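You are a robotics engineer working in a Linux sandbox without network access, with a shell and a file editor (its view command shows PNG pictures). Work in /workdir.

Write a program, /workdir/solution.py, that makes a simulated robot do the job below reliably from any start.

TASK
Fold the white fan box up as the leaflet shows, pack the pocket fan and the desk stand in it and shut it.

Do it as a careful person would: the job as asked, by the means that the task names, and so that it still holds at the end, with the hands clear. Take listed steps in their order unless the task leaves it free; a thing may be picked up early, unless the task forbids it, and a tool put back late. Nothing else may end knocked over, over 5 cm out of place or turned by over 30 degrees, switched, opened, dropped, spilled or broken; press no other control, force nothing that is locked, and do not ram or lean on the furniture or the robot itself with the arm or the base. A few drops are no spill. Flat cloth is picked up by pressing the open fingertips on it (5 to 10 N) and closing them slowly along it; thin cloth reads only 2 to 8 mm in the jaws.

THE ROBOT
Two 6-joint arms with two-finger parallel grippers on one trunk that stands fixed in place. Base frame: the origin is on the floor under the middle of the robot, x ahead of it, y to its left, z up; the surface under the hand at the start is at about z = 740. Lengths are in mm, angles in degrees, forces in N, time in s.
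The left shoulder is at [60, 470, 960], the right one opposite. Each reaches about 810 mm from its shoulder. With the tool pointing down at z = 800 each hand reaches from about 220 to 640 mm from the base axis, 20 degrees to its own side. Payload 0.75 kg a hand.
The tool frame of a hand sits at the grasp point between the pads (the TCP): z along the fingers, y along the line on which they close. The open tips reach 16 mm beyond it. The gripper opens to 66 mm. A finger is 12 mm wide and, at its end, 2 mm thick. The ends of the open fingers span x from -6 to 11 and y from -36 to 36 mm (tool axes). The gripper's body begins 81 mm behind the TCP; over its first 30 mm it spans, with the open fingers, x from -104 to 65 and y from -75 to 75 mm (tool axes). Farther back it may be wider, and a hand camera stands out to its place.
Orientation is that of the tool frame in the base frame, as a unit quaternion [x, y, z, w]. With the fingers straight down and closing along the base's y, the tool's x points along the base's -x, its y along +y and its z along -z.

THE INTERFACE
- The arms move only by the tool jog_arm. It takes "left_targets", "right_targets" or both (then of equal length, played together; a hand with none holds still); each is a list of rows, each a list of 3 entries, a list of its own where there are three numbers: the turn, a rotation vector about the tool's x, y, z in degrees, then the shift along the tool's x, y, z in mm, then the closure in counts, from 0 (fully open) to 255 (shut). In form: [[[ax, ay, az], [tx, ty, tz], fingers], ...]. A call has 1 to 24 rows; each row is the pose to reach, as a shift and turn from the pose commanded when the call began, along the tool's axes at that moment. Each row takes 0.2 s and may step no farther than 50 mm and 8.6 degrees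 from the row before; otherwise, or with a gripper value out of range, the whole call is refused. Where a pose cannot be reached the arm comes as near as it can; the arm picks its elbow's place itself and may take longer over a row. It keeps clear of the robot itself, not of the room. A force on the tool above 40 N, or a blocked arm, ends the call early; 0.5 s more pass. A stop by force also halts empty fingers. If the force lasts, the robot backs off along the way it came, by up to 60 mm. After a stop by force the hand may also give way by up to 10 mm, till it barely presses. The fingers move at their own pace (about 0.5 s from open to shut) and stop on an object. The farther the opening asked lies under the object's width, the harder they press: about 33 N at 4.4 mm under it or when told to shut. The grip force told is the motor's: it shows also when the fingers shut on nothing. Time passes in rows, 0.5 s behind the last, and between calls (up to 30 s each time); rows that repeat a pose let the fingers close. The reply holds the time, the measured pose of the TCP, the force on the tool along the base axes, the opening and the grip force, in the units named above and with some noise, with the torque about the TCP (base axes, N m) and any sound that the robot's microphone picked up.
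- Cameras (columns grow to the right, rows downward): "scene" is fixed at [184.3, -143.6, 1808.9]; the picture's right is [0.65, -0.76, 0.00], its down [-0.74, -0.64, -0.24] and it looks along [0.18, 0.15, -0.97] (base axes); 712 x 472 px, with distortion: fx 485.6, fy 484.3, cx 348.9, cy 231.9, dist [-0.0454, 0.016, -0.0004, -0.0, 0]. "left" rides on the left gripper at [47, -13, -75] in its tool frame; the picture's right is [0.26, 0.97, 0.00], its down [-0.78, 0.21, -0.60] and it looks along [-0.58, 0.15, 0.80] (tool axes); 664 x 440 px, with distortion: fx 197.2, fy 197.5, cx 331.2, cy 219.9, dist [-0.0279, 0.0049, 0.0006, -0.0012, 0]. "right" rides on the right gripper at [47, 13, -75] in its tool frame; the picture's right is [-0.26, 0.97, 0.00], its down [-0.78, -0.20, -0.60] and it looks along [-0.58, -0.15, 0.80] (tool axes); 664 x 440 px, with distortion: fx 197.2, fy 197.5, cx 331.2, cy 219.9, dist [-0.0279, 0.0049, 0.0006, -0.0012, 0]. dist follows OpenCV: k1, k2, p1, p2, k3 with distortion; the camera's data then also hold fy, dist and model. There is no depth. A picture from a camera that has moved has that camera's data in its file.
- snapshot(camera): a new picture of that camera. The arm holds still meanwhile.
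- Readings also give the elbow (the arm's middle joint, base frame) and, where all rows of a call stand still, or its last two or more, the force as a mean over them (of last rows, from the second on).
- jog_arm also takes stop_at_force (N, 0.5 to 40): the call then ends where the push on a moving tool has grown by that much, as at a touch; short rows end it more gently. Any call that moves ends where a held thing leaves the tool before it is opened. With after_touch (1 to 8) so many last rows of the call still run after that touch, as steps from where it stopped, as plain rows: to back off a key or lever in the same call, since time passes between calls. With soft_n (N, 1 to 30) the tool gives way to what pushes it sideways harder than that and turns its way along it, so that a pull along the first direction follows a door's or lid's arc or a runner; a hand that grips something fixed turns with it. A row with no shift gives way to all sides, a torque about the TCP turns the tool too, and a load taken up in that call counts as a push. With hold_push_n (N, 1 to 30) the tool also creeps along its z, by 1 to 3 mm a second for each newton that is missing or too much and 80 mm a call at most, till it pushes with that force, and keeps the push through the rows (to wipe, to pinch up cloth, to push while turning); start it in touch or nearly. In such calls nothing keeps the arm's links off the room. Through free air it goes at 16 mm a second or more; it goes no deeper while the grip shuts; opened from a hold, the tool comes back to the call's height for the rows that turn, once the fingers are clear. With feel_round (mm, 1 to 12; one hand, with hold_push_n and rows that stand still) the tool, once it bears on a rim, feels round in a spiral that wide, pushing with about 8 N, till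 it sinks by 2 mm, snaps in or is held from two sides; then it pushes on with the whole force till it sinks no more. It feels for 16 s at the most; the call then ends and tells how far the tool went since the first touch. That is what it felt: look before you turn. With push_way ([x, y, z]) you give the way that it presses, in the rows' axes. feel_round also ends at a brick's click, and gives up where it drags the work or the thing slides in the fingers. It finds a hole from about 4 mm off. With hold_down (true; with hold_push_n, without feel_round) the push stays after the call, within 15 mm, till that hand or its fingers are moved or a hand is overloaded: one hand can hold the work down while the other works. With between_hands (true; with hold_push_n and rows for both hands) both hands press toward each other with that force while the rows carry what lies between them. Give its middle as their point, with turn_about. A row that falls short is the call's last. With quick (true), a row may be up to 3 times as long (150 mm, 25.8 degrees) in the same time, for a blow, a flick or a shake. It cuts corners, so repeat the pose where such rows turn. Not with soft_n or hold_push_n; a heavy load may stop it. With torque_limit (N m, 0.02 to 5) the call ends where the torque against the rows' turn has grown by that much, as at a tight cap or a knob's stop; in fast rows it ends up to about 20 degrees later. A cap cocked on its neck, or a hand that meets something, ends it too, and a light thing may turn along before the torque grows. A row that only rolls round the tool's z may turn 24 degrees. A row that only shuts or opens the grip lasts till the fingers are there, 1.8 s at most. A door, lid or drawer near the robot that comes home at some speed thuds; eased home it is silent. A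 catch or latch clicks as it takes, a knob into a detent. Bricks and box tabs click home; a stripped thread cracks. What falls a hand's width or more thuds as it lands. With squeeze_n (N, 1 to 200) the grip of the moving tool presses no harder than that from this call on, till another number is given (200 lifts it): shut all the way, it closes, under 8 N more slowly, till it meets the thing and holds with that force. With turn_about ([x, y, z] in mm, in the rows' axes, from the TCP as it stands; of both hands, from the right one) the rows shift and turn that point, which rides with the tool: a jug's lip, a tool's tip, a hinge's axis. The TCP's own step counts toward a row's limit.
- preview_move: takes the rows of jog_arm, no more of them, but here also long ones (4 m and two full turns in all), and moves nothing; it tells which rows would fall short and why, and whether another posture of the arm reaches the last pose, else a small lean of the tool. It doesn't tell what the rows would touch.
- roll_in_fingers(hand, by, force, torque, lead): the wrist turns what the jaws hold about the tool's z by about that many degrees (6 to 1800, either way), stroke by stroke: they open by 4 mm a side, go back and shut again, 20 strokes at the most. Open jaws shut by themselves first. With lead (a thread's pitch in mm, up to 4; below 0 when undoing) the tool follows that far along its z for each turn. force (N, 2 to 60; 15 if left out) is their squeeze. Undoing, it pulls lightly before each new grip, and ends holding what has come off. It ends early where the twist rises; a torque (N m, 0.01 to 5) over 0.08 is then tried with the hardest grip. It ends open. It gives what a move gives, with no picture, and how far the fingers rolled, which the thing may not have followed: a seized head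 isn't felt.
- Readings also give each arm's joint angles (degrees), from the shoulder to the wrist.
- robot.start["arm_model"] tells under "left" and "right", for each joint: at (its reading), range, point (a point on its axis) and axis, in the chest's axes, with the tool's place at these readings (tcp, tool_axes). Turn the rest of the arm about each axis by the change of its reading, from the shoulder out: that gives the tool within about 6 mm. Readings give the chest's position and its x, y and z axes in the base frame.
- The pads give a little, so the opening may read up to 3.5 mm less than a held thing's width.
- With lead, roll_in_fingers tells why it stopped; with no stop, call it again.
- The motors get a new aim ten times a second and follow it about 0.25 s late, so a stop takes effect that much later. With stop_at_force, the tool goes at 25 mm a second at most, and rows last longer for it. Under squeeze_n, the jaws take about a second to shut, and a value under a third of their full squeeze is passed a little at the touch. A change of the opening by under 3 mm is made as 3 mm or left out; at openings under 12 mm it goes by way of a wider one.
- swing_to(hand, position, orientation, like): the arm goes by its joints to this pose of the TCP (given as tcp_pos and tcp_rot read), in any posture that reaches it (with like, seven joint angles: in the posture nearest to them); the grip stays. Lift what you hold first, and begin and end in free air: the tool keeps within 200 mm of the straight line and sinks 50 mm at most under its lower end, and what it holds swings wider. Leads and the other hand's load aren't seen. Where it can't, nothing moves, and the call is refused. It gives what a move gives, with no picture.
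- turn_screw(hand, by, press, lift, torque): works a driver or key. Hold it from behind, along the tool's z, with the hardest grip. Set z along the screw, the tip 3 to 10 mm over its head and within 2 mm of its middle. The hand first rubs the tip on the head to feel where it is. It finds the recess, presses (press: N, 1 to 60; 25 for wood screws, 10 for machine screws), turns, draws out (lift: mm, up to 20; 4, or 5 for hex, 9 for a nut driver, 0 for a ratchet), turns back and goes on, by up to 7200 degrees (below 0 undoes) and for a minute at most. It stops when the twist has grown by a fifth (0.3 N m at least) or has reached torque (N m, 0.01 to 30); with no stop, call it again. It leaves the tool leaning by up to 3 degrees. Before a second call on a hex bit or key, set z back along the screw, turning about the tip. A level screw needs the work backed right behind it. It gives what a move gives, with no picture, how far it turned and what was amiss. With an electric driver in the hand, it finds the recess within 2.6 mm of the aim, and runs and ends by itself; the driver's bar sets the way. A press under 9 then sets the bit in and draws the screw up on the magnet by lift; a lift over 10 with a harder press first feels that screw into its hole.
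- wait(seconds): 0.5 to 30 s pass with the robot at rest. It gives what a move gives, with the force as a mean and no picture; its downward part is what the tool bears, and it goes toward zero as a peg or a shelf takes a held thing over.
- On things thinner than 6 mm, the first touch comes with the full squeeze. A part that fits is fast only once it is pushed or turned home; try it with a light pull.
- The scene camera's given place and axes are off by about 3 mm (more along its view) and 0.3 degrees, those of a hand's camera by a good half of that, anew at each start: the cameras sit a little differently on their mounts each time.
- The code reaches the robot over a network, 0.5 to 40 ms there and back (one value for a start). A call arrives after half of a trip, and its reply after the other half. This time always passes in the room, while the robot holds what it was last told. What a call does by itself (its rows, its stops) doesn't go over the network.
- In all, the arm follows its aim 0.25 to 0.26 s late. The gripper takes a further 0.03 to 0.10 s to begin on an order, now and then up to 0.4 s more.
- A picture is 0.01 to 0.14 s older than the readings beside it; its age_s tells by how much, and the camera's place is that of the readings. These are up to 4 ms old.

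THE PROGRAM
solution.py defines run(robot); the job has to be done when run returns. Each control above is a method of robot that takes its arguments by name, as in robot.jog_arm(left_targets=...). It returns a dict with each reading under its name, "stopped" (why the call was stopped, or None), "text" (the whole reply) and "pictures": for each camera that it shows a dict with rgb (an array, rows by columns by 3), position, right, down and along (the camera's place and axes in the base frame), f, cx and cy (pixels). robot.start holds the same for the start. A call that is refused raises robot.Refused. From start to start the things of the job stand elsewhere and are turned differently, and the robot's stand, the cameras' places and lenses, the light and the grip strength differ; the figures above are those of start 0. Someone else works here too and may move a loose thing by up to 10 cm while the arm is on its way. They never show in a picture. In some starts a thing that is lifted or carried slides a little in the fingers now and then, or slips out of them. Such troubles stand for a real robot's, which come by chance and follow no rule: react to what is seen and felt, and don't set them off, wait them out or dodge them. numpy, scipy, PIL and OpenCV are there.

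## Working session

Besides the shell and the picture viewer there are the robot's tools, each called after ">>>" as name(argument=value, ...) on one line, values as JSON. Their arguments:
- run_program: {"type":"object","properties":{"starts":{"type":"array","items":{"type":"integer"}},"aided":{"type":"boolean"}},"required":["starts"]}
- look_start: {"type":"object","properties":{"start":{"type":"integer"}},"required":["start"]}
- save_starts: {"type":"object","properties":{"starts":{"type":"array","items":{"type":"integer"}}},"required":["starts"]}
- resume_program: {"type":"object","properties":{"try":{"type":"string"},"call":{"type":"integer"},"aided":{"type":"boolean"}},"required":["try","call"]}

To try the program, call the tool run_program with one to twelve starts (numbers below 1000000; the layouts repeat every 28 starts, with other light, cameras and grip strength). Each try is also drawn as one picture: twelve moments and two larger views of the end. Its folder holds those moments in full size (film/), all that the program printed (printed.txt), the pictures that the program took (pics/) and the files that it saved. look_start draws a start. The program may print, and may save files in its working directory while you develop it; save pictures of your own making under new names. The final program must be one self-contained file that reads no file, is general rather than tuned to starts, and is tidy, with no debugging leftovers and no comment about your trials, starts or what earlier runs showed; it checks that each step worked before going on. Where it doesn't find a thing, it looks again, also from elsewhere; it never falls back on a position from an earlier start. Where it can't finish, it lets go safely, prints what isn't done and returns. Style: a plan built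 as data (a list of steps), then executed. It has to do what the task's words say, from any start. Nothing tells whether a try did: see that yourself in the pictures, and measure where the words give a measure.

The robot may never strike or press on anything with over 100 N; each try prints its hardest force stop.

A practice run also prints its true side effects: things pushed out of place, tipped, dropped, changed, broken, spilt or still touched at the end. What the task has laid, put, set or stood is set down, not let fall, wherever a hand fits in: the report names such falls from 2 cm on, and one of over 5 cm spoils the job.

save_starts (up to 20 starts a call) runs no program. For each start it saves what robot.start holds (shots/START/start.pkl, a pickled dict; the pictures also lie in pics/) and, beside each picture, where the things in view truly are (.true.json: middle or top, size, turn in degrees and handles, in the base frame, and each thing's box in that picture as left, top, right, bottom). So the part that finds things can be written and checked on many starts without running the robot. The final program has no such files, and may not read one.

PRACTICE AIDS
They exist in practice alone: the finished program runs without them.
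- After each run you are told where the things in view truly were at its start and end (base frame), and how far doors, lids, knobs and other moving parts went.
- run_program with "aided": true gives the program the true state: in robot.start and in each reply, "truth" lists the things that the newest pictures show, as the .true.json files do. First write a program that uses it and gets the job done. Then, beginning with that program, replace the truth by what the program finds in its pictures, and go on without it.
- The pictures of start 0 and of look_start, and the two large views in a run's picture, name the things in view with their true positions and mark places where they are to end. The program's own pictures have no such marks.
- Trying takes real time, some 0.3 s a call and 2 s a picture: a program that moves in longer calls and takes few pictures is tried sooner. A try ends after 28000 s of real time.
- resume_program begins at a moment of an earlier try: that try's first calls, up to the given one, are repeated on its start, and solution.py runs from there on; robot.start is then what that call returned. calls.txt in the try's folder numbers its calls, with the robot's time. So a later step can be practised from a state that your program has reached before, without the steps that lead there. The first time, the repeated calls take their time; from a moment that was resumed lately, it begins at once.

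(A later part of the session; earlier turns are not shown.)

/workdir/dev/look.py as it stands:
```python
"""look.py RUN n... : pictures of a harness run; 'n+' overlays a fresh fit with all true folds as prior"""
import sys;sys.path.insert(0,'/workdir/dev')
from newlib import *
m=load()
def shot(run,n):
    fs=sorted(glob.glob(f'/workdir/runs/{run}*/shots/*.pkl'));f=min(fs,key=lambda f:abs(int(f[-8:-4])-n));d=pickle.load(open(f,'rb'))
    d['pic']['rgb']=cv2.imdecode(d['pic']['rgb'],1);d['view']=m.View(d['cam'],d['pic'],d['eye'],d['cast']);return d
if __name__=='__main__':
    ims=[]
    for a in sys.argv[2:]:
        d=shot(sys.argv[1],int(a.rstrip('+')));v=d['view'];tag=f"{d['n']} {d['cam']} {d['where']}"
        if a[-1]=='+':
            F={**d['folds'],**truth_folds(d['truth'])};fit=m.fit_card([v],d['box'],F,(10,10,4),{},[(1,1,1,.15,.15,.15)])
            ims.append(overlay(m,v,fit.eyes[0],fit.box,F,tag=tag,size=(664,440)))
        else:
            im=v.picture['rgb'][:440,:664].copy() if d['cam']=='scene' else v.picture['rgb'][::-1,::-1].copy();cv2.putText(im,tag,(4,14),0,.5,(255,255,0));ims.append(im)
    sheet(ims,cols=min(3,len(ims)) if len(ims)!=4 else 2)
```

>>> run_program(starts=[6,10,8,9,11,12], aided=true)

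```text
start 6: the program ran to its end; ended at 993 s after 659 calls; force stops 0; side effects: none; picture: runs/101_start6/film.png
truly, at the start (base frame, mm): white fan box middle [390.0, 84.0, 741.0], turned -176.0 degrees; pocket fan middle [424.0, 479.0, 751.0], turned 21.0 degrees; white fan box inside top [390.0, 82.0, 743.0], turned -176.0 degrees; desk stand middle [328.0, -264.0, 748.0], turned -4.0 degrees; white fan box inner wall middle [381.0, 233.0, 741.0], turned to -0.0 degrees (shut 90.0, open 0.0); white fan box wall top middle [382.0, 204.0, 741.0], turned to -0.0 degrees (shut 90.0, open 0.0); white fan box front wall middle [384.0, 174.0, 741.0], turned to -0.0 degrees (shut 90.0, open 0.0); white fan box right lid wing middle [260.0, -104.0, 741.0], turned to 0.0 degrees (shut 90.0, open 0.0); white fan box right front ear middle [232.0, 164.0, 741.0], turned to -0.0 degrees (shut 90.0, open 0.0); white fan box right back ear middle [243.0, -16.0, 741.0], turned to 0.0 degrees (shut 90.0, open 0.0); white fan box left front ear middle [537.0, 183.0, 741.0], turned to -0.0 degrees (shut 90.0, open 0.0); white fan box lid middle [401.0, -92.0, 741.0], turned to -0.0 degrees (shut 90.0, open 0.0); white fan box back wall middle [396.0, -7.0, 741.0], turned to -0.0 degrees (shut 90.0, open 0.0); white fan box right side middle [237.0, 74.0, 741.0], turned to 0.0 degrees (shut 90.0, open 0.0); white fan box lid flap middle [406.0, -173.0, 741.0], turned to -0.0 degrees (shut 90.0, open 0.0); white fan box left side middle [543.0, 93.0, 741.0], turned to 0.0 degrees (shut 90.0, open 0.0)
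truly, at the end (base frame, mm): white fan box middle [407.0, 39.0, 742.0], turned -168.0 degrees; pocket fan middle [424.0, 479.0, 751.0], turned 21.0 degrees; white fan box inside top [407.0, 37.0, 743.0], turned -168.0 degrees; desk stand middle [335.0, -386.0, 748.0], turned -3.0 degrees; white fan box right lid wing middle [329.0, -162.0, 761.0], turned to 97.4 degrees (shut 90.0, open 0.0); white fan box lid flap middle [461.0, -207.0, 756.0], turned to 40.2 degrees (shut 90.0, open 0.0); white fan box wall top middle [394.0, 99.0, 795.0], turned to 84.9 degrees (shut 90.0, open 0.0); white fan box front wall middle [393.0, 102.0, 768.0], turned to 89.5 degrees (shut 90.0, open 0.0); white fan box inner wall middle [395.0, 95.0, 769.0], turned to 94.3 degrees (shut 90.0, open 0.0); white fan box lid middle [445.0, -133.0, 742.0], turned to 0.1 degrees (shut 90.0, open 0.0); white fan box right back ear middle [325.0, -41.0, 769.0], turned to 90.0 degrees (shut 90.0, open 0.0); white fan box back wall middle [426.0, -50.0, 742.0], turned to -0.1 degrees (shut 90.0, open 0.0); white fan box left lid wing middle [562.0, -111.0, 761.0], turned to 97.2 degrees (shut 90.0, open 0.0); white fan box right side middle [283.0, 12.0, 768.0], turned to 89.1 degrees (shut 90.0, open 0.0)
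truly, parts that move: white fan box inner wall turns from 90 (shut) to 0 (open) degrees: -0 at the start, -0 to 132.9 on the way, 94.3 at the end; white fan box wall top turns from 90 (shut) to 0 (open) degrees: -0 at the start, -0.7 to 87.7 on the way, 84.9 at the end; white fan box front wall turns from 90 (shut) to 0 (open) degrees: -0 at the start, -0.1 to 90.7 on the way, 89.5 at the end; white fan box right lid wing turns from 90 (shut) to 0 (open) degrees: 0 at the start, 0 to 169.3 on the way, 97.4 at the end; white fan box right front ear turns from 90 (shut) to 0 (open) degrees: -0 at the start, -21.7 to 150 on the way, 89.6 at the end; white fan box right back ear turns from 90 (shut) to 0 (open) degrees: 0 at the start, -21.7 to 158.2 on the way, 90 at the end; white fan box left front ear turns from 90 (shut) to 0 (open) degrees: -0 at the start, -27.9 to 153.8 on the way, 89.6 at the end; white fan box lid turns from 90 (shut) to 0 (open) degrees: -0 at the start, -0.1 to 13.7 on the way, 0.1 at the end

start 10: the program ran to its end; ended at 1065 s after 713 calls; force stops 0; side effects: none; picture: runs/101_start10/film.png
truly, at the start (base frame, mm): white fan box middle [415.0, 102.0, 741.0], turned 169.0 degrees; pocket fan middle [430.0, 436.0, 751.0], turned -28.0 degrees; white fan box inside top [415.0, 101.0, 743.0], turned 169.0 degrees; desk stand middle [379.0, -247.0, 748.0], turned 49.0 degrees; white fan box right front ear middle [281.0, 219.0, 741.0], turned to -0.0 degrees (shut 90.0, open 0.0); white fan box front wall middle [432.0, 192.0, 741.0], turned to -0.0 degrees (shut 90.0, open 0.0); white fan box wall top middle [437.0, 221.0, 741.0], turned to -0.0 degrees (shut 90.0, open 0.0); white fan box inner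 wall middle [443.0, 250.0, 741.0], turned to -0.0 degrees (shut 90.0, open 0.0); white fan box right lid wing middle [243.0, -48.0, 741.0], turned to 0.0 degrees (shut 90.0, open 0.0); white fan box right side middle [265.0, 131.0, 741.0], turned to 0.0 degrees (shut 90.0, open 0.0); white fan box right back ear middle [248.0, 42.0, 741.0], turned to 0.0 degrees (shut 90.0, open 0.0); white fan box lid middle [383.0, -71.0, 741.0], turned to -0.0 degrees (shut 90.0, open 0.0); white fan box back wall middle [399.0, 13.0, 741.0], turned to -0.0 degrees (shut 90.0, open 0.0); white fan box lid flap middle [368.0, -151.0, 741.0], turned to -0.0 degrees (shut 90.0, open 0.0); white fan box left front ear middle [582.0, 163.0, 741.0], turned to -0.0 degrees (shut 90.0, open 0.0); white fan box left side middle [566.0, 74.0, 741.0], turned to 0.0 degrees (shut 90.0, open 0.0)
truly, at the end (base frame, mm): white fan box middle [407.0, 34.0, 741.0], turned -169.0 degrees; white fan box wall top middle [396.0, 94.0, 795.0], turned to 89.1 degrees (shut 90.0, open 0.0); white fan box front wall middle [395.0, 97.0, 768.0], turned to 89.5 degrees (shut 90.0, open 0.0); white fan box inner wall middle [396.0, 90.0, 769.0], turned to 90.1 degrees (shut 90.0, open 0.0); white fan box lid flap middle [397.0, 85.0, 766.0], turned to 84.3 degrees (shut 90.0, open 0.0); white fan box right back ear middle [322.0, -44.0, 768.0], turned to 89.5 degrees (shut 90.0, open 0.0); white fan box lid middle [408.0, 27.0, 791.0], turned to 95.4 degrees (shut 90.0, open 0.0); white fan box back wall middle [419.0, -30.0, 768.0], turned to 87.8 degrees (shut 90.0, open 0.0); white fan box right side middle [282.0, 10.0, 768.0], turned to 89.8 degrees (shut 90.0, open 0.0); white fan box right lid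 wing middle [290.0, 7.0, 772.0], turned to 97.2 degrees (shut 90.0, open 0.0)
truly, parts that move: white fan box right front ear turns from 90 (shut) to 0 (open) degrees: -0 at the start, -23.4 to 152.4 on the way, 89.6 at the end; white fan box front wall turns from 90 (shut) to 0 (open) degrees: -0 at the start, -0.1 to 90.6 on the way, 89.5 at the end; white fan box wall top turns from 90 (shut) to 0 (open) degrees: -0 at the start, -0.6 to 92.6 on the way, 89.1 at the end; white fan box inner wall turns from 90 (shut) to 0 (open) degrees: -0 at the start, -0 to 130.8 on the way, 90.1 at the end; white fan box right lid wing turns from 90 (shut) to 0 (open) degrees: 0 at the start, 0 to 170 on the way, 97.2 at the end; white fan box right side turns from 90 (shut) to 0 (open) degrees: 0 at the start, 0 to 144.6 on the way, 89.8 at the end; white fan box right back ear turns from 90 (shut) to 0 (open) degrees: 0 at the start, -23.4 to 160.3 on the way, 89.5 at the end; white fan box lid turns from 90 (shut) to 0 (open) degrees: -0 at the start, -0.5 to 95.4 on the way, 95.4 at the end

start 8: the program ran to its end; ended at 990 s after 661 calls; force stops 0; side effects: none; picture: runs/101_start8/film.png
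truly, at the start (base frame, mm): white fan box middle [402.0, -68.0, 741.0], turned -172.0 degrees; pocket fan middle [485.0, 255.0, 751.0], turned -135.0 degrees; white fan box inside top [402.0, -70.0, 743.0], turned -172.0 degrees; desk stand middle [445.0, -427.0, 748.0], turned -100.0 degrees; white fan box lid middle [426.0, -243.0, 741.0], turned to -0.0 degrees (shut 90.0, open 0.0); white fan box right lid wing middle [286.0, -265.0, 741.0], turned to 0.0 degrees (shut 90.0, open 0.0); white fan box back wall middle [414.0, -158.0, 741.0], turned to -0.0 degrees (shut 90.0, open 0.0); white fan box right back ear middle [263.0, -178.0, 741.0], turned to 0.0 degrees (shut 90.0, open 0.0); white fan box lid flap middle [437.0, -323.0, 741.0], turned to -0.0 degrees (shut 90.0, open 0.0); white fan box right side middle [250.0, -89.0, 741.0], turned to 0.0 degrees (shut 90.0, open 0.0); white fan box right front ear middle [238.0, 0.0, 741.0], turned to -0.0 degrees (shut 90.0, open 0.0); white fan box wall top middle [386.0, 51.0, 741.0], turned to -0.0 degrees (shut 90.0, open 0.0); white fan box inner wall middle [382.0, 80.0, 741.0], turned to -0.0 degrees (shut 90.0, open 0.0); white fan box front wall middle [390.0, 22.0, 741.0], turned to -0.0 degrees (shut 90.0, open 0.0); white fan box left lid wing middle [566.0, -227.0, 741.0], turned to 0.0 degrees (shut 90.0, open 0.0); white fan box left back ear middle [566.0, -137.0, 741.0], turned to 0.0 degrees (shut 90.0, open 0.0)
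truly, at the end (base frame, mm): white fan box middle [400.0, 39.0, 741.0], turned -169.0 degrees; white fan box wall top middle [388.0, 99.0, 795.0], turned to 88.9 degrees (shut 90.0, open 0.0); white fan box front wall middle [388.0, 102.0, 768.0], turned to 89.5 degrees (shut 90.0, open 0.0); white fan box inner wall middle [389.0, 95.0, 769.0], turned to 90.3 degrees (shut 90.0, open 0.0); white fan box lid flap middle [390.0, 91.0, 766.0], turned to 84.3 degrees (shut 90.0, open 0.0); white fan box right back ear middle [317.0, -40.0, 768.0], turned to 89.5 degrees (shut 90.0, open 0.0); white fan box lid middle [402.0, 32.0, 791.0], turned to 95.4 degrees (shut 90.0, open 0.0); white fan box right side middle [276.0, 14.0, 768.0], turned to 89.8 degrees (shut 90.0, open 0.0); white fan box right lid wing middle [283.0, 10.0, 772.0], turned to 94.0 degrees (shut 90.0, open 0.0); white fan box back wall middle [413.0, -25.0, 768.0], turned to 87.8 degrees (shut 90.0, open 0.0)
truly, parts that move: white fan box lid turns from 90 (shut) to 0 (open) degrees: -0 at the start, -0.2 to 95.4 on the way, 95.4 at the end; white fan box right lid wing turns from 90 (shut) to 0 (open) degrees: 0 at the start, 0 to 167.1 on the way, 94 at the end; white fan box back wall turns from 90 (shut) to 0 (open) degrees: -0 at the start, -0 to 90.6 on the way, 87.8 at the end; white fan box right back ear turns from 90 (shut) to 0 (open) degrees: 0 at the start, -22.3 to 157.9 on the way, 89.5 at the end; white fan box lid flap turns from 90 (shut) to 0 (open) degrees: -0 at the start, -0 to 113.9 on the way, 84.3 at the end; white fan box right side turns from 90 (shut) to 0 (open) degrees: 0 at the start, 0 to 144.3 on the way, 89.8 at the end; white fan box right front ear turns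 from 90 (shut) to 0 (open) degrees: -0 at the start, -22.4 to 151.5 on the way, 89.6 at the end; white fan box wall top turns from 90 (shut) to 0 (open) degrees: -0 at the start, -0.2 to 91.8 on the way, 88.9 at the end

start 9: the program ran to its end; ended at 1006 s after 679 calls; force stops 0; side effects: none; picture: runs/101_start9/film.png
truly, at the start (base frame, mm): white fan box middle [360.0, 101.0, 741.0], turned 172.0 degrees; pocket fan middle [337.0, 494.0, 751.0], turned -70.0 degrees; white fan box inside top [360.0, 99.0, 743.0], turned 172.0 degrees; desk stand middle [287.0, -284.0, 748.0], turned 5.0 degrees; white fan box back wall middle [347.0, 11.0, 741.0], turned to -0.0 degrees (shut 90.0, open 0.0); white fan box lid middle [335.0, -74.0, 741.0], turned to -0.0 degrees (shut 90.0, open 0.0); white fan box right back ear middle [196.0, 33.0, 741.0], turned to 0.0 degrees (shut 90.0, open 0.0); white fan box right lid wing middle [195.0, -57.0, 741.0], turned to 0.0 degrees (shut 90.0, open 0.0); white fan box inner wall middle [381.0, 249.0, 741.0], turned to -0.0 degrees (shut 90.0, open 0.0); white fan box right side middle [208.0, 122.0, 741.0], turned to 0.0 degrees (shut 90.0, open 0.0); white fan box lid flap middle [324.0, -154.0, 741.0], turned to -0.0 degrees (shut 90.0, open 0.0); white fan box wall top middle [377.0, 220.0, 741.0], turned to -0.0 degrees (shut 90.0, open 0.0); white fan box front wall middle [373.0, 191.0, 741.0], turned to -0.0 degrees (shut 90.0, open 0.0); white fan box left lid wing middle [475.0, -96.0, 741.0], turned to 0.0 degrees (shut 90.0, open 0.0); white fan box left back ear middle [499.0, -10.0, 741.0], turned to 0.0 degrees (shut 90.0, open 0.0); white fan box left front ear middle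 [524.0, 169.0, 741.0], turned to -0.0 degrees (shut 90.0, open 0.0)
truly, at the end (base frame, mm): white fan box middle [401.0, 32.0, 741.0], turned -170.0 degrees; white fan box wall top middle [391.0, 92.0, 795.0], turned to 89.4 degrees (shut 90.0, open 0.0); white fan box front wall middle [390.0, 95.0, 768.0], turned to 89.5 degrees (shut 90.0, open 0.0); white fan box inner wall middle [392.0, 88.0, 769.0], turned to 89.8 degrees (shut 90.0, open 0.0); white fan box lid flap middle [392.0, 84.0, 766.0], turned to 84.3 degrees (shut 90.0, open 0.0); white fan box right back ear middle [315.0, -44.0, 768.0], turned to 89.5 degrees (shut 90.0, open 0.0); white fan box lid middle [402.0, 25.0, 791.0], turned to 95.4 degrees (shut 90.0, open 0.0); white fan box back wall middle [412.0, -32.0, 768.0], turned to 87.8 degrees (shut 90.0, open 0.0); white fan box right side middle [276.0, 11.0, 768.0], turned to 89.8 degrees (shut 90.0, open 0.0); white fan box right lid wing middle [283.0, 7.0, 772.0], turned to 95.5 degrees (shut 90.0, open 0.0)
truly, parts that move: white fan box back wall turns from 90 (shut) to 0 (open) degrees: -0 at the start, -0 to 90.6 on the way, 87.8 at the end; white fan box lid turns from 90 (shut) to 0 (open) degrees: -0 at the start, -0.1 to 95.4 on the way, 95.4 at the end; white fan box right back ear turns from 90 (shut) to 0 (open) degrees: 0 at the start, -19.5 to 161.4 on the way, 89.5 at the end; white fan box right lid wing turns from 90 (shut) to 0 (open) degrees: 0 at the start, 0 to 170.5 on the way, 95.5 at the end; white fan box inner wall turns from 90 (shut) to 0 (open) degrees: -0 at the start, -0 to 123.2 on the way, 89.8 at the end; white fan box right side turns from 90 (shut) to 0 (open) degrees: 0 at the start, 0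 to 143.3 on the way, 89.8 at the end; white fan box lid flap turns from 90 (shut) to 0 (open) degrees: -0 at the start, -0 to 108.6 on the way, 84.3 at the end; white fan box wall top turns from 90 (shut) to 0 (open) degrees: -0 at the start, -0 to 91.8 on the way, 89.4 at the end

start 11: the program ran to its end; ended at 644 s after 430 calls; force stops 0; side effects: none; picture: runs/101_start11/film.png
truly, at the start (base frame, mm): white fan box middle [346.0, 77.0, 741.0], turned -159.0 degrees; pocket fan middle [369.0, 431.0, 751.0], turned -66.0 degrees; white fan box inside top [347.0, 75.0, 743.0], turned -159.0 degrees; desk stand middle [326.0, -314.0, 748.0], turned -51.0 degrees; white fan box lid middle [409.0, -88.0, 741.0], turned to -0.0 degrees (shut 90.0, open 0.0); white fan box back wall middle [379.0, -8.0, 741.0], turned to -0.0 degrees (shut 90.0, open 0.0); white fan box right lid wing middle [278.0, -141.0, 741.0], turned to 0.0 degrees (shut 90.0, open 0.0); white fan box right back ear middle [235.0, -61.0, 741.0], turned to 0.0 degrees (shut 90.0, open 0.0); white fan box lid flap middle [437.0, -164.0, 741.0], turned to -0.0 degrees (shut 90.0, open 0.0); white fan box inner wall middle [293.0, 217.0, 741.0], turned to -0.0 degrees (shut 90.0, open 0.0); white fan box wall top middle [304.0, 190.0, 741.0], turned to -0.0 degrees (shut 90.0, open 0.0); white fan box front wall middle [314.0, 162.0, 741.0], turned to -0.0 degrees (shut 90.0, open 0.0); white fan box right side middle [203.0, 23.0, 741.0], turned to 0.0 degrees (shut 90.0, open 0.0); white fan box left front ear middle [458.0, 215.0, 741.0], turned to -0.0 degrees (shut 90.0, open 0.0); white fan box left lid wing middle [542.0, -41.0, 741.0], turned to 0.0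 degrees (shut 90.0, open 0.0); white fan box left back ear middle [521.0, 47.0, 741.0], turned to 0.0 degrees (shut 90.0, open 0.0)
truly, at the end (base frame, mm): white fan box middle [407.0, 33.0, 742.0], turned 174.0 degrees; pocket fan middle [369.0, 431.0, 751.0], turned -66.0 degrees; white fan box inside top [407.0, 31.0, 743.0], turned 174.0 degrees; desk stand middle [326.0, -314.0, 748.0], turned -51.0 degrees; white fan box lid flap middle [378.0, -223.0, 742.0], turned to 0.0 degrees (shut 90.0, open 0.0); white fan box inner wall middle [418.0, 126.0, 813.0], turned to 55.5 degrees (shut 90.0, open 0.0); white fan box wall top middle [418.0, 132.0, 785.0], turned to 1.5 degrees (shut 90.0, open 0.0); white fan box lid middle [387.0, -142.0, 742.0], turned to -0.0 degrees (shut 90.0, open 0.0); white fan box right front ear middle [316.0, 106.0, 770.0], turned to 86.2 degrees (shut 90.0, open 0.0); white fan box right lid wing middle [246.0, -129.0, 742.0], turned to 0.1 degrees (shut 90.0, open 0.0); white fan box front wall middle [416.0, 113.0, 762.0], turned to 50.9 degrees (shut 90.0, open 0.0); white fan box left lid wing middle [528.0, -161.0, 742.0], turned to 0.1 degrees (shut 90.0, open 0.0); white fan box right side middle [280.0, 47.0, 768.0], turned to 86.2 degrees (shut 90.0, open 0.0); white fan box back wall middle [397.0, -57.0, 742.0], turned to 0.0 degrees (shut 90.0, open 0.0); white fan box left front ear middle [512.0, 83.0, 769.0], turned to 88.0 degrees (shut 90.0, open 0.0); white fan box right back ear middle [302.0, -17.0, 770.0], turned to 89.8 degrees (shut 90.0, open 0.0)
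truly, parts that move: white fan box lid turns from 90 (shut) to 0 (open) degrees: -0 at the start, -0 to -0 on the way, -0 at the end; white fan box back wall turns from 90 (shut) to 0 (open) degrees: -0 at the start, -0 to -0 on the way, 0 at the end; white fan box right lid wing turns from 90 (shut) to 0 (open) degrees: 0 at the start, 0 to 0.1 on the way, 0.1 at the end; white fan box right back ear turns from 90 (shut) to 0 (open) degrees: 0 at the start, -26.3 to 159.1 on the way, 89.8 at the end; white fan box lid flap turns from 90 (shut) to 0 (open) degrees: -0 at the start, -0 to -0 on the way, 0 at the end; white fan box inner wall turns from 90 (shut) to 0 (open) degrees: -0 at the start, -0 to 98.8 on the way, 55.5 at the end; white fan box wall top turns from 90 (shut) to 0 (open) degrees: -0 at the start, -0 to 13 on the way, 1.5 at the end; white fan box front wall turns from 90 (shut) to 0 (open) degrees: -0 at the start, -0.1 to 90.5 on the way, 50.9 at the end

start 12: the program ran to its end; ended at 922 s after 607 calls; force stops 0; side effects: none; picture: runs/101_start12/film.png
truly, at the start (base frame, mm): white fan box middle [364.0, -69.0, 741.0], turned -166.0 degrees; pocket fan middle [417.0, 321.0, 751.0], turned -161.0 degrees; white fan box inside top [364.0, -71.0, 743.0], turned -166.0 degrees; desk stand middle [325.0, -441.0, 748.0], turned 179.0 degrees; white fan box lid middle [408.0, -240.0, 741.0], turned to -0.0 degrees (shut 90.0, open 0.0); white fan box back wall middle [386.0, -157.0, 741.0], turned to -0.0 degrees (shut 90.0, open 0.0); white fan box right lid wing middle [271.0, -278.0, 741.0], turned to 0.0 degrees (shut 90.0, open 0.0); white fan box inner wall middle [326.0, 76.0, 741.0], turned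 to -0.0 degrees (shut 90.0, open 0.0); white fan box wall top middle [333.0, 48.0, 741.0], turned to -0.0 degrees (shut 90.0, open 0.0); white fan box right back ear middle [238.0, -194.0, 741.0], turned to 0.0 degrees (shut 90.0, open 0.0); white fan box front wall middle [341.0, 19.0, 741.0], turned to -0.0 degrees (shut 90.0, open 0.0); white fan box lid flap middle [428.0, -318.0, 741.0], turned to -0.0 degrees (shut 90.0, open 0.0); white fan box right front ear middle [193.0, -20.0, 741.0], turned to -0.0 degrees (shut 90.0, open 0.0); white fan box right side middle [215.0, -107.0, 741.0], turned to 0.0 degrees (shut 90.0, open 0.0); white fan box left lid wing middle [545.0, -207.0, 741.0], turned to 0.0 degrees (shut 90.0, open 0.0); white fan box left back ear middle [534.0, -118.0, 741.0], turned to 0.0 degrees (shut 90.0, open 0.0)
truly, at the end (base frame, mm): white fan box middle [403.0, 35.0, 742.0], turned -170.0 degrees; pocket fan middle [417.0, 321.0, 751.0], turned -161.0 degrees; white fan box inside top [403.0, 34.0, 743.0], turned -170.0 degrees; desk stand middle [325.0, -441.0, 748.0], turned 179.0 degrees; white fan box lid flap middle [446.0, -215.0, 753.0], turned to 30.8 degrees (shut 90.0, open 0.0); white fan box right lid wing middle [316.0, -162.0, 761.0], turned to 98.1 degrees (shut 90.0, open 0.0); white fan box wall top middle [392.0, 96.0, 795.0], turned to 87.8 degrees (shut 90.0, open 0.0); white fan box front wall middle [392.0, 99.0, 768.0], turned to 89.5 degrees (shut 90.0, open 0.0); white fan box lid middle [433.0, -138.0, 742.0], turned to 0.2 degrees (shut 90.0, open 0.0); white fan box inner wall middle [393.0, 92.0, 769.0], turned to 91.5 degrees (shut 90.0, open 0.0); white fan box right back ear middle [317.0, -41.0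, 768.0], turned to 90.7 degrees (shut 90.0, open 0.0); white fan box left lid wing middle [550.0, -121.0, 761.0], turned to 99.1 degrees (shut 90.0, open 0.0); white fan box back wall middle [418.0, -54.0, 742.0], turned to -0.2 degrees (shut 90.0, open 0.0); white fan box right side middle [278.0, 14.0, 768.0], turned to 89.4 degrees (shut 90.0, open 0.0)
truly, parts that move: white fan box lid turns from 90 (shut) to 0 (open) degrees: -0 at the start, -0.1 to 13.2 on the way, 0.2 at the end; white fan box back wall turns from 90 (shut) to 0 (open) degrees: -0 at the start, -0.2 to 9.8 on the way, -0.2 at the end; white fan box right lid wing turns from 90 (shut) to 0 (open) degrees: 0 at the start, 0 to 170.9 on the way, 98.1 at the end; white fan box inner wall turns from 90 (shut) to 0 (open) degrees: -0 at the start, -0 to 131.5 on the way, 91.5 at the end; white fan box wall top turns from 90 (shut) to 0 (open) degrees: -0 at the start, -0.1 to 91.3 on the way, 87.8 at the end; white fan box right back ear turns from 90 (shut) to 0 (open) degrees: 0 at the start, -27.9 to 159.8 on the way, 90.7 at the end; white fan box front wall turns from 90 (shut) to 0 (open) degrees: -0 at the start, -0.1 to 90.6 on the way, 89.5 at the end; white fan box lid flap turns from 90 (shut) to 0 (open) degrees: -0 at the start, -0 to 58.8 on the way, 30.8 at the end
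```

```bash
cd /workdir; dev/s 101
```

```text
## 101_start10 DONE 0@0 1@39 2@58 3@126 4@177 5@207 6@225 7@245 8@266 9@281 10@296 11@336 12@359 13@407 14@473 15@511 16@559 17@595 18@621 19@641 20@662
## 101_start11 FAIL 0@0 1@39 2@43 3@114 4@168 5@199 6@217 7@236 8@254 9@269 10@284 11@324 12@347 13@369
   [2] 48 !! trouble slide:36 a pose was out of reach
   [13] 375 !! trouble glance:98 the box is no longer where it was
   [13] 390 !! trouble glance:98 the box is no longer where it was
   [13] 405 !! trouble glance:98 the box is no longer where it was
   [13] 420 !! trouble glance:98 the box is no longer where it was
   [13] 425 !! FAILED the box is no longer where it was
## 101_start12 FAIL 0@0 1@39 2@43 3@108 4@159 5@188 6@206 7@226 8@244 9@259 10@274 11@317 12@340 13@362 14@406 15@442 16@490
   [10] 292 !! trouble pinch_up:124 stopped in row 7 (left hand): the held thing left the tool; the commanded pose is now the measured one
   [16] 602 !! FAILED the flap stands at 30 degrees
## 101_start6 FAIL 0@0 1@39 2@58 3@109 4@163 5@194 6@212 7@231 8@249 9@264 10@279 11@316 12@339 13@387 14@430 15@466 16@513
   [16] 654 !! FAILED the flap stands at 39 degrees
## 101_start8 DONE 0@0 1@39 2@57 3@125 4@178 5@209 6@227 7@247 8@265 9@280 10@295 11@331 12@354 13@376 14@421 15@457 16@505 17@542 18@567 19@589 20@610
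## 101_start9 DONE 0@0 1@39 2@58 3@112 4@172 5@203 6@221 7@239 8@276 9@291 10@306 11@349 12@372 13@394 14@438 15@474 16@522 17@560 18@585 19@607 20@628
   [7] 247 !! trouble fold_ear:209 a pose was out of reach
   [10] 324 !! trouble pinch_up:124 stopped in row 7 (left hand): the held thing left the tool; the commanded pose is now the measured one
```

```bash
cd /workdir; W=190 dev/w 101_start12 490 545 | grep -vE "hold:|glance|survey:8" | head -40; grep -E "survey |bend_over.*flap" runs/101_start6/out.txt | awk '$1>513' | cut -c1-150 | tail -14
```

```text
## runs/101_start12
490 survey  404.4,30.0,9.3 d 0.5,-0.4,0.2 n695 s0.83 err -0.6,2.0,0.3 Nbe=97/91 Nw*=98/98
490 == 16 crease the flap
495 pinch_up:109 r:4.7,-252.0,94.9 e-0.2,0.7,0.3 w66 p0,0,0 F-6,-3,0 |405,28,9
497 pinch_up:111 r:3.3,-251.9,24.5 e-1.6,0.8,-0.2 w66 p0,0,0 F-1,-1,3 |405,28,9
498 pinch_up:112 r:4.0,-251.9,10.8 e-0.9,0.8,1.2 w66 p0,0,0 F-1,-0,4 |405,28,9
499 pinch_up:113 r:4.1,-252.0,9.5 e-0.7,0.7,-0.1 w66 p0,0,0 F2,1,2 |405,28,9
500 pinch_up:114 r:3.7,-251.9,2.9 e-1.2,0.9,0.5 w66 p0,0,-6 F-1,0,16 |405,28,9
501 pinch_up:115 r:4.8,-256.5,2.6 e-0.0,-3.8,0.1 w47 p-0,3,-6 F-6,-4,16 |405,28,9
502 pinch_up:119 r:4.6,-256.9,2.6 e-0.3,-0.4,-0.3 w46 p0,0,-20 F-1,1,29 |405,28,9
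503 pinch_up:121 r:4.7,-257.9,2.6 e-0.2,-1.3,-0.3 w44 p0,0,-20 F-7,-4,30 |405,28,9
504 pinch_up:122 r:5.8,-252.8,15.8 e1.0,-1.0,-1.3 w42 p-0,2,-20 F0,-5,22 |405,28,9 flap=36
505 pinch_up:123 |405,28,9
506 pinch_up:124 r:5.1,-258.1,11.4 e0.3,-2.9,0.5 w38 p0,0,0 F2,2,-2 |405,28,9 flap=21
507 pinch_up:127 r:5.9,-257.5,72.2 e1.1,0.5,0.9 w66 p0,0,0 F8,3,-4 |405,28,9 flap=17
510 survey  405.8,30.2,9.3 d 1.5,-1.3,-0.2 n495 s0.87 err 0.8,2.2,0.3 lid=3/-0 flap*=15/17 Nbe=101/91
511 bend_over:154 r:5.0,-257.0,102.9 e0.1,0.4,0.8 w66 p0,0,0 F-6,-4,2 |405,28,9
513 bend_over:156 r:4.9,-259.0,28.6 e0.0,-1.6,1.1 w66 p0,0,0 F-0,0,2 |405,28,9
514 bend_over:157 r:4.4,-258.8,8.2 e-0.4,-1.3,-1.3 w66 p0,0,0 F-1,-1,3 |405,28,9
515 bend_over:158 r:9.5,-230.5,32.8 e4.7,-13.4,-1.9 w66 p-0,7,-1 F-1,-9,-5 |405,28,9 lid=5 flap=40
516 bend_over:159 r:8.8,-196.8,41.2 e3.9,1.4,3.7 w66 p-0,8,1 F-7,-7,3 |405,28,9 lid=10 back=8 flap=55
517 bend_over:160 r:8.8,-196.7,41.2 e4.0,1.5,3.7 w66 p-0,7,1 F-2,-5,2 |405,28,9
518 bend_over:160 r:9.2,-196.6,41.3 e4.4,1.6,3.7 w66 p-0,6,0 F0,-4,2 |405,28,9
519 bend_over:162 r:9.3,-196.2,41.3 e4.5,2.0,3.7 w66 p-0,5,0 F-1,-3,2 |405,28,9
520 bend_over:163 |405,28,9
521 bend_over:162 r:9.2,-196.1,40.8 e4.4,2.0,3.2 w66 p-0,4,0 F1,-2,3 |405,28,9
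522 bend_over:163 |405,28,9
523 bend_over:165 r:5.2,-246.1,82.1 e0.3,1.1,0.6 w66 p0,0,0 F1,1,-5 |405,28,9 lid=-0 back=0 flap=29
524 fold_panel:185 l:-0.1,-3.5,106.0 e0.1,0.4,-4.0 w6 p0,0,0 F1,-1,-4 |404,29,9
528 survey  404.4,31.1,9.6 d 0.1,0.3,0.1 n702 s0.82 err 0.4,2.1,0.6 flap*=28/29 Nbe=103/91
532 survey  404.0,31.2,9.6 d -0.3,0.2,0.0 n690 s0.81 err 0.0,2.2,0.6 lid=3/-0 flap*=28/29 Nbe=104/91
537 bend_over:154 r:3.6,-257.2,102.1 e-1.3,0.2,0.0 w66 p0,0,0 F-6,-3,2 |404,29,9
539 bend_over:156 r:5.1,-256.9,30.1 e0.3,0.5,2.6 w66 p0,0,0 F1,1,3 |404,29,9
540 bend_over:157 r:5.0,-258.0,9.8 e0.2,-0.6,0.3 w66 p0,0,0 F-2,0,4 |404,29,9
541 bend_over:158 r:6.8,-219.8,34.1 e2.0,-2.8,-0.6 w66 p-0,7,-1 F-1,-4,-5 |404,29,9 lid=4 flap=57
542 bend_over:159 r:10.8,-191.8,39.1 e6.0,-3.4,4.9 w66 p-0,7,2 F-7,-9,3 |404,29,9 lid=11 back=9 flap=53
543 bend_over:160 r:11.2,-190.6,39.9 e6.4,-2.2,5.7 w66 p-0,8,2 F-6,-9,2 |404,29,9
544 bend_over:163 |404,29,9
545 bend_over:163 |404,29,9
601 . bend_over:165 r:5.7,-240.3,81.3 e0.9,0.1,-0.2 w66 p0,0,0 F-1,0,-6 | 406,33,741,10 lid=0 back=0 flap=32
606 survey  404.4,30.6,10.2 d 2.3,-0.5,-0.1 n777 s0.91 err -1.6,-2.4,0.2 rim=90/85 inner=90/94 flap*=31/32 Nfe=83/90
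610 survey  404.1,30.8,10.3 d -0.3,0.2,0.0 n791 s0.91 err -1.9,-2.2,0.3 rim=90/85 inner=90/94 lid=3/0 flap*=31/32 Nfe=83/90
619 . bend_over:158 r:6.2,-218.0,34.1 e1.4,-1.0,-0.5 w66 p-0,7,-1 F-1,-5,-4 | 406,33,741,10 lid=4 flap=56
620 . bend_over:159 r:15.6,-194.4,31.1 e10.8,-13.8,3.5 w66 p-0,5,2 F-7,-10,4 | 406,33,741,10 lid=10 back=6 flap=58
621 . bend_over:160 r:17.6,-188.7,34.7 e12.8,-8.2,7.1 w66 p-0,10,5 F-0,-9,-1 | 406,33,741,11 lid=13 back=8 flap=53
622 . bend_over:160 r:16.8,-185.3,35.2 e12.0,-4.7,7.6 w66 p-0,12,6 F-2,-11,-1 | 406,33,741,11 back=10 flap=51
625 . bend_over:165 r:6.6,-233.3,81.7 e1.8,-0.8,0.2 w66 p0,0,0 F-0,0,-5 | 406,33,741,11 lid=-0 back=0 flap=32
630 survey  404.4,31.2,10.4 d 2.0,-0.5,-0.0 n775 s0.91 err -1.6,-2.8,-0.6 rim=90/85 inner=90/94 flap*=31/32 Nfe=82/90
634 survey  403.9,31.3,10.5 d -0.5,0.2,0.1 n785 s0.91 err -2.1,-2.7,-0.5 rim=90/85 inner=90/94 flap*=31/32 Nfe=83/90
643 . bend_over:158 r:5.4,-217.9,33.2 e0.6,-0.9,-1.4 w66 p-0,7,-1 F-3,-5,-5 | 406,34,741,11 lid=4 flap=58
644 . bend_over:159 r:17.9,-204.5,18.6 e13.1,-29.2,-0.3 w66 p-0,2,3 F-10,-16,5 | 406,34,741,11 flap=73
649 . bend_over:165 r:5.6,-224.9,80.3 e0.8,0.0,-1.2 w66 p0,0,0 F-0,-1,-6 | 407,39,741,12 lid=1 flap=40
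654 survey  405.1,36.7,12.2 d 4.1,4.3,1.5 n762 s0.87 err -1.9,-2.3,0.2 rim=90/85 inner=90/94 flap*=39/40 Nfe=83/90
```

```bash
cd /workdir; W=190 dev/w 101_start11 364 376; python3 dev/look.py 101_start11 375 375+
```

```text
## runs/101_start11
364 crease_inner:302 l:34.5,169.8,125.3 e1.0,-1.8,-0.0 w66 p0,0,0 F3,-1,-5 |407,33,-7 inner=56 rim=2 front=51 Ffe=88 Nfe=86
365 crease_inner:304 r:-29.8,-6.1,108.7 e0.1,2.0,-1.3 w6 p0,0,0 F1,2,-5 |407,33,-7
366 survey:83 l:0.8,109.1,168.3 e0.8,-0.9,-1.7 w66 p0,0,0 F-8,4,-1 r:0.4,-109.3,169.7 e0.4,0.7,-0.3 w66 p0,0,0 F6,7,-3 |407,33,-7
369 survey  404.6,34.0,-6.9 d 0.2,0.3,-0.4 n552 s0.75 err -2.4,1.0,0.1 front*=40/51 inner*=63/56
369 == 13 roll the inner wall over till its tabs click
370 hold:9 r:-29.8,-5.6,116.1 e0.2,2.4,0.2 w66 p0,0,0 F-4,-6,2 |407,33,-7
371 glance right 404.4,34.1,-6.6 d -0.2,0.1,0.3 n104 s0.82 err -2.6,1.1,0.4
372 hold:11 r:-30.6,-7.2,29.7 e-0.6,0.8,-1.2 w6 p0,0,0 F-2,-1,3 |407,33,-7
373 hold:12 r:-28.5,-6.8,5.1 e1.5,1.3,-0.8 w6 p0,0,-18 F-4,-6,24 |407,33,-7
374 lay_inner_over:291 l:33.8,164.5,123.9 e0.3,1.5,-1.4 w66 p0,0,0 F-9,5,-1 |407,33,-7
375 !! trouble glance:98 the box is no longer where it was
375 glance left 404.4,34.1,-6.6 d 0.0,0.0,-0.0 n14 s0.27 err -2.6,1.1,0.4
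376 let_go:45 l:34.8,165.3,124.4 e1.3,2.3,-0.9 w66 p0,0,0 F-8,5,-0 r:-28.4,-6.7,5.8 e1.5,1.4,-0.1 w6 p0,0,0 F-3,-5,3 |407,34,-7
```

View /tmp/m.png

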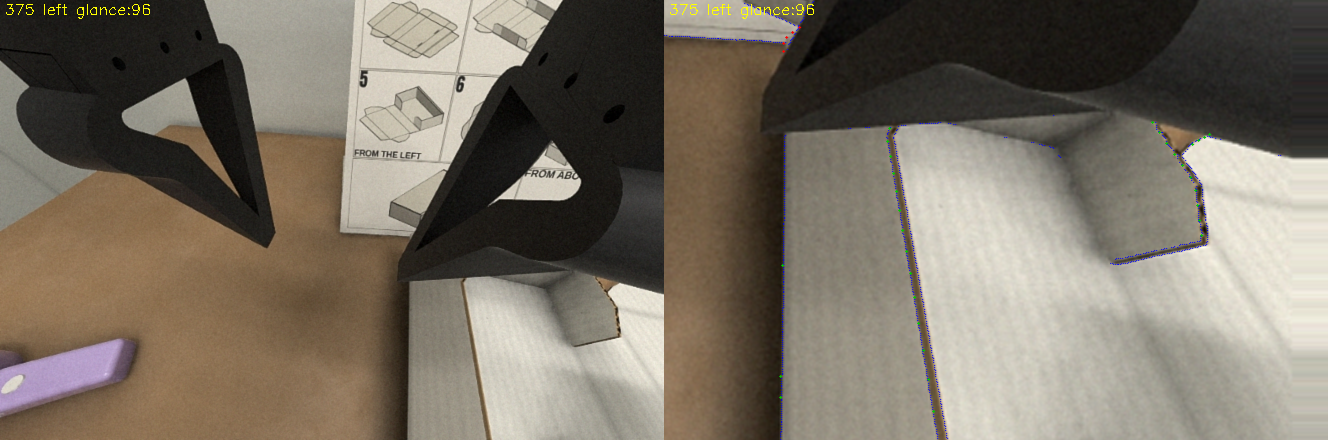

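```bash
cd /workdir; cat dev/look.py | head -30; cat /tmp/g.py | head -30; for r in 101_start10 101_start8 101_start9 093_start7 087_start0; do awk '/== 16/{f=1} /== 17/{f=0} f' runs/$r/out.txt | grep -E "bend_over:15[89]|bend_over:16[05]" | sed -E 's/ \. bend_over//; s/ w66//; s/\|[^a-z]*/|/' | cut -c1-130 | sed -n '1p;2p;3p;$p'; done
```

```text
"""look.py RUN n... : pictures of a harness run; 'n+' overlays a fresh fit with all true folds as prior"""
import sys;sys.path.insert(0,'/workdir/dev')
from newlib import *
m=load()
def shot(run,n):
    fs=sorted(glob.glob(f'/workdir/runs/{run}*/shots/*.pkl'));f=min(fs,key=lambda f:abs(int(f[-8:-4])-n));d=pickle.load(open(f,'rb'))
    d['pic']['rgb']=cv2.imdecode(d['pic']['rgb'],1);d['view']=m.View(d['cam'],d['pic'],d['eye'],d['cast']);return d
if __name__=='__main__':
    ims=[]
    for a in sys.argv[2:]:
        d=shot(sys.argv[1],int(a.rstrip('+')));v=d['view'];tag=f"{d['n']} {d['cam']} {d['where']}"
        if a[-1]=='+':
            F={**d['folds'],**truth_folds(d['truth'])};fit=m.fit_card([v],d['box'],F,(10,10,4),{},[(1,1,1,.15,.15,.15)])
            ims.append(overlay(m,v,fit.eyes[0],fit.box,F,tag=tag,size=(664,440)))
        else:
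            im=v.picture['rgb'][:440,:664].copy() if d['cam']=='scene' else v.picture['rgb'][::-1,::-1].copy();cv2.putText(im,tag,(4,14),0,.5,(255,255,0));ims.append(im)
    sheet(ims,cols=min(3,len(ims)) if len(ims)!=4 else 2)
import sys;sys.path.insert(0,'/workdir/dev')
from newlib import *
m=load()
rng=np.random.default_rng(0)
for run in sorted(glob.glob('/workdir/runs/093*')):
    out=[]
    for f in sorted(glob.glob(run+'/shots/*.pkl')):
        d=pickle.load(open(f,'rb'))
        if not d['where'].startswith('glance'):continue
        d['pic']['rgb']=cv2.imdecode(d['pic']['rgb'],1);v=m.View(d['cam'],d['pic'],d['eye'],d['cast'])
        fit=m.fit_card([v],d['box'],d['folds'],(6,6,2),{},[(.5,.5,.5,.1,.1,.1)])
        a=rng.uniform(0,360);r=rng.uniform(30,90)
        bad=m.fit_card([v],d['box']@m.level(*(r*m.unit(a)),0,z=0),d['folds'],(6,6,2),{},[(.5,.5,.5,.1,.1,.1)])
        out.append((d['n'],fit.share,fit.found,bad.share,bad.found,bad.sought))
    o=np.array(out);k=np.argsort(o[:,1])[:6];j=np.argsort(-o[:,3])[:6]
    print(run[-7:],len(o),'low',[f'{int(a)}:{b:.2f}/{int(c)}' for a,b,c in o[k,:3]],'\n   moved high',[f'{int(a)}:{b:.2f}/{int(c)}' for a,b,c in o[j][:,[0,3,4]]],'median',np.median(o[:,3]).round(2),'few',(o[:,5]<=30).sum())
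584:158 r:8.1,-234.5,31.0 e3.3,-17.5,-3.6 p-0,7,-1 F-5,-11,-3 |lid=3 flap=38
585:159 r:10.1,-206.0,39.6 e5.3,-7.8,2.0 p-0,8,1 F-9,-11,2 |lid=5 flap=74
586:160 r:10.1,-204.2,39.6 e5.3,-6.1,2.1 p-0,12,1 F-4,-9,3 |flap=78
590:165 r:4.9,-247.0,81.9 e0.1,0.1,0.4 p0,0,0 F1,-0,-6 |lid=0 flap=50
531:158 r:9.3,-230.3,32.5 e4.5,-13.3,-2.2 p-0,7,-1 F-4,-9,-3 |flap=49
532:159 r:9.8,-199.8,40.8 e5.0,-1.6,3.2 p-0,8,1 F-9,-10,3 |flap=94
533:160 r:9.9,-198.4,41.1 e5.1,-0.2,3.5 p-0,8,1 F-9,-8,3 |flap=96
537:165 r:6.3,-248.5,82.8 e1.4,-1.4,1.3 p0,0,0 F1,1,-5 |flap=56
549:158 r:9.1,-231.3,32.6 e4.3,-14.3,-2.1 p-0,7,-1 F-3,-10,-3 |lid=4 flap=41
550:159 r:10.4,-206.7,39.5 e5.6,-8.5,2.0 p-0,8,1 F-7,-11,2 |flap=75
551:160 r:10.7,-205.8,39.8 e5.9,-7.7,2.3 p-0,12,1 F-4,-11,2 |flap=78
555:165 r:4.7,-246.1,83.1 e-0.1,1.0,1.6 p0,0,0 F1,1,-6 |lid=0 flap=50
569:158 r:9.8,-232.1,32.9 e4.9,-15.1,-1.7 p0,7,-1 F-4,-9,-4 |lid=4 flap=38
570:159 r:11.3,-206.7,40.1 e6.5,-8.6,2.6 p0,8,1 F-8,-11,2 |flap=78
571:160 r:11.0,-202.3,41.3 e6.2,-4.1,3.8 p0,12,1 F-7,-11,2 |flap=88
575:165 r:5.5,-248.4,82.5 e0.7,-1.2,1.0 p0,0,0 F-0,0,-6 |lid=0 flap=54
572:158 r:9.6,-214.2,36.2 e4.7,-15.0,-1.5 p-0,2,-0 F-8,-10,3 |lid=2 flap=69
573:159 r:9.0,-208.8,37.6 e4.2,-9.6,-0.1 p-0,10,-2 F-6,-10,4 |flap=78
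574:159 r:8.8,-203.2,38.4 e3.9,-4.1,0.7 p-0,14,-2 F-3,-9,4 |flap=90
574:159 r:8.8,-203.2,38.4 e3.9,-4.1,0.7 p-0,14,-2 F-3,-9,4 |flap=90
```

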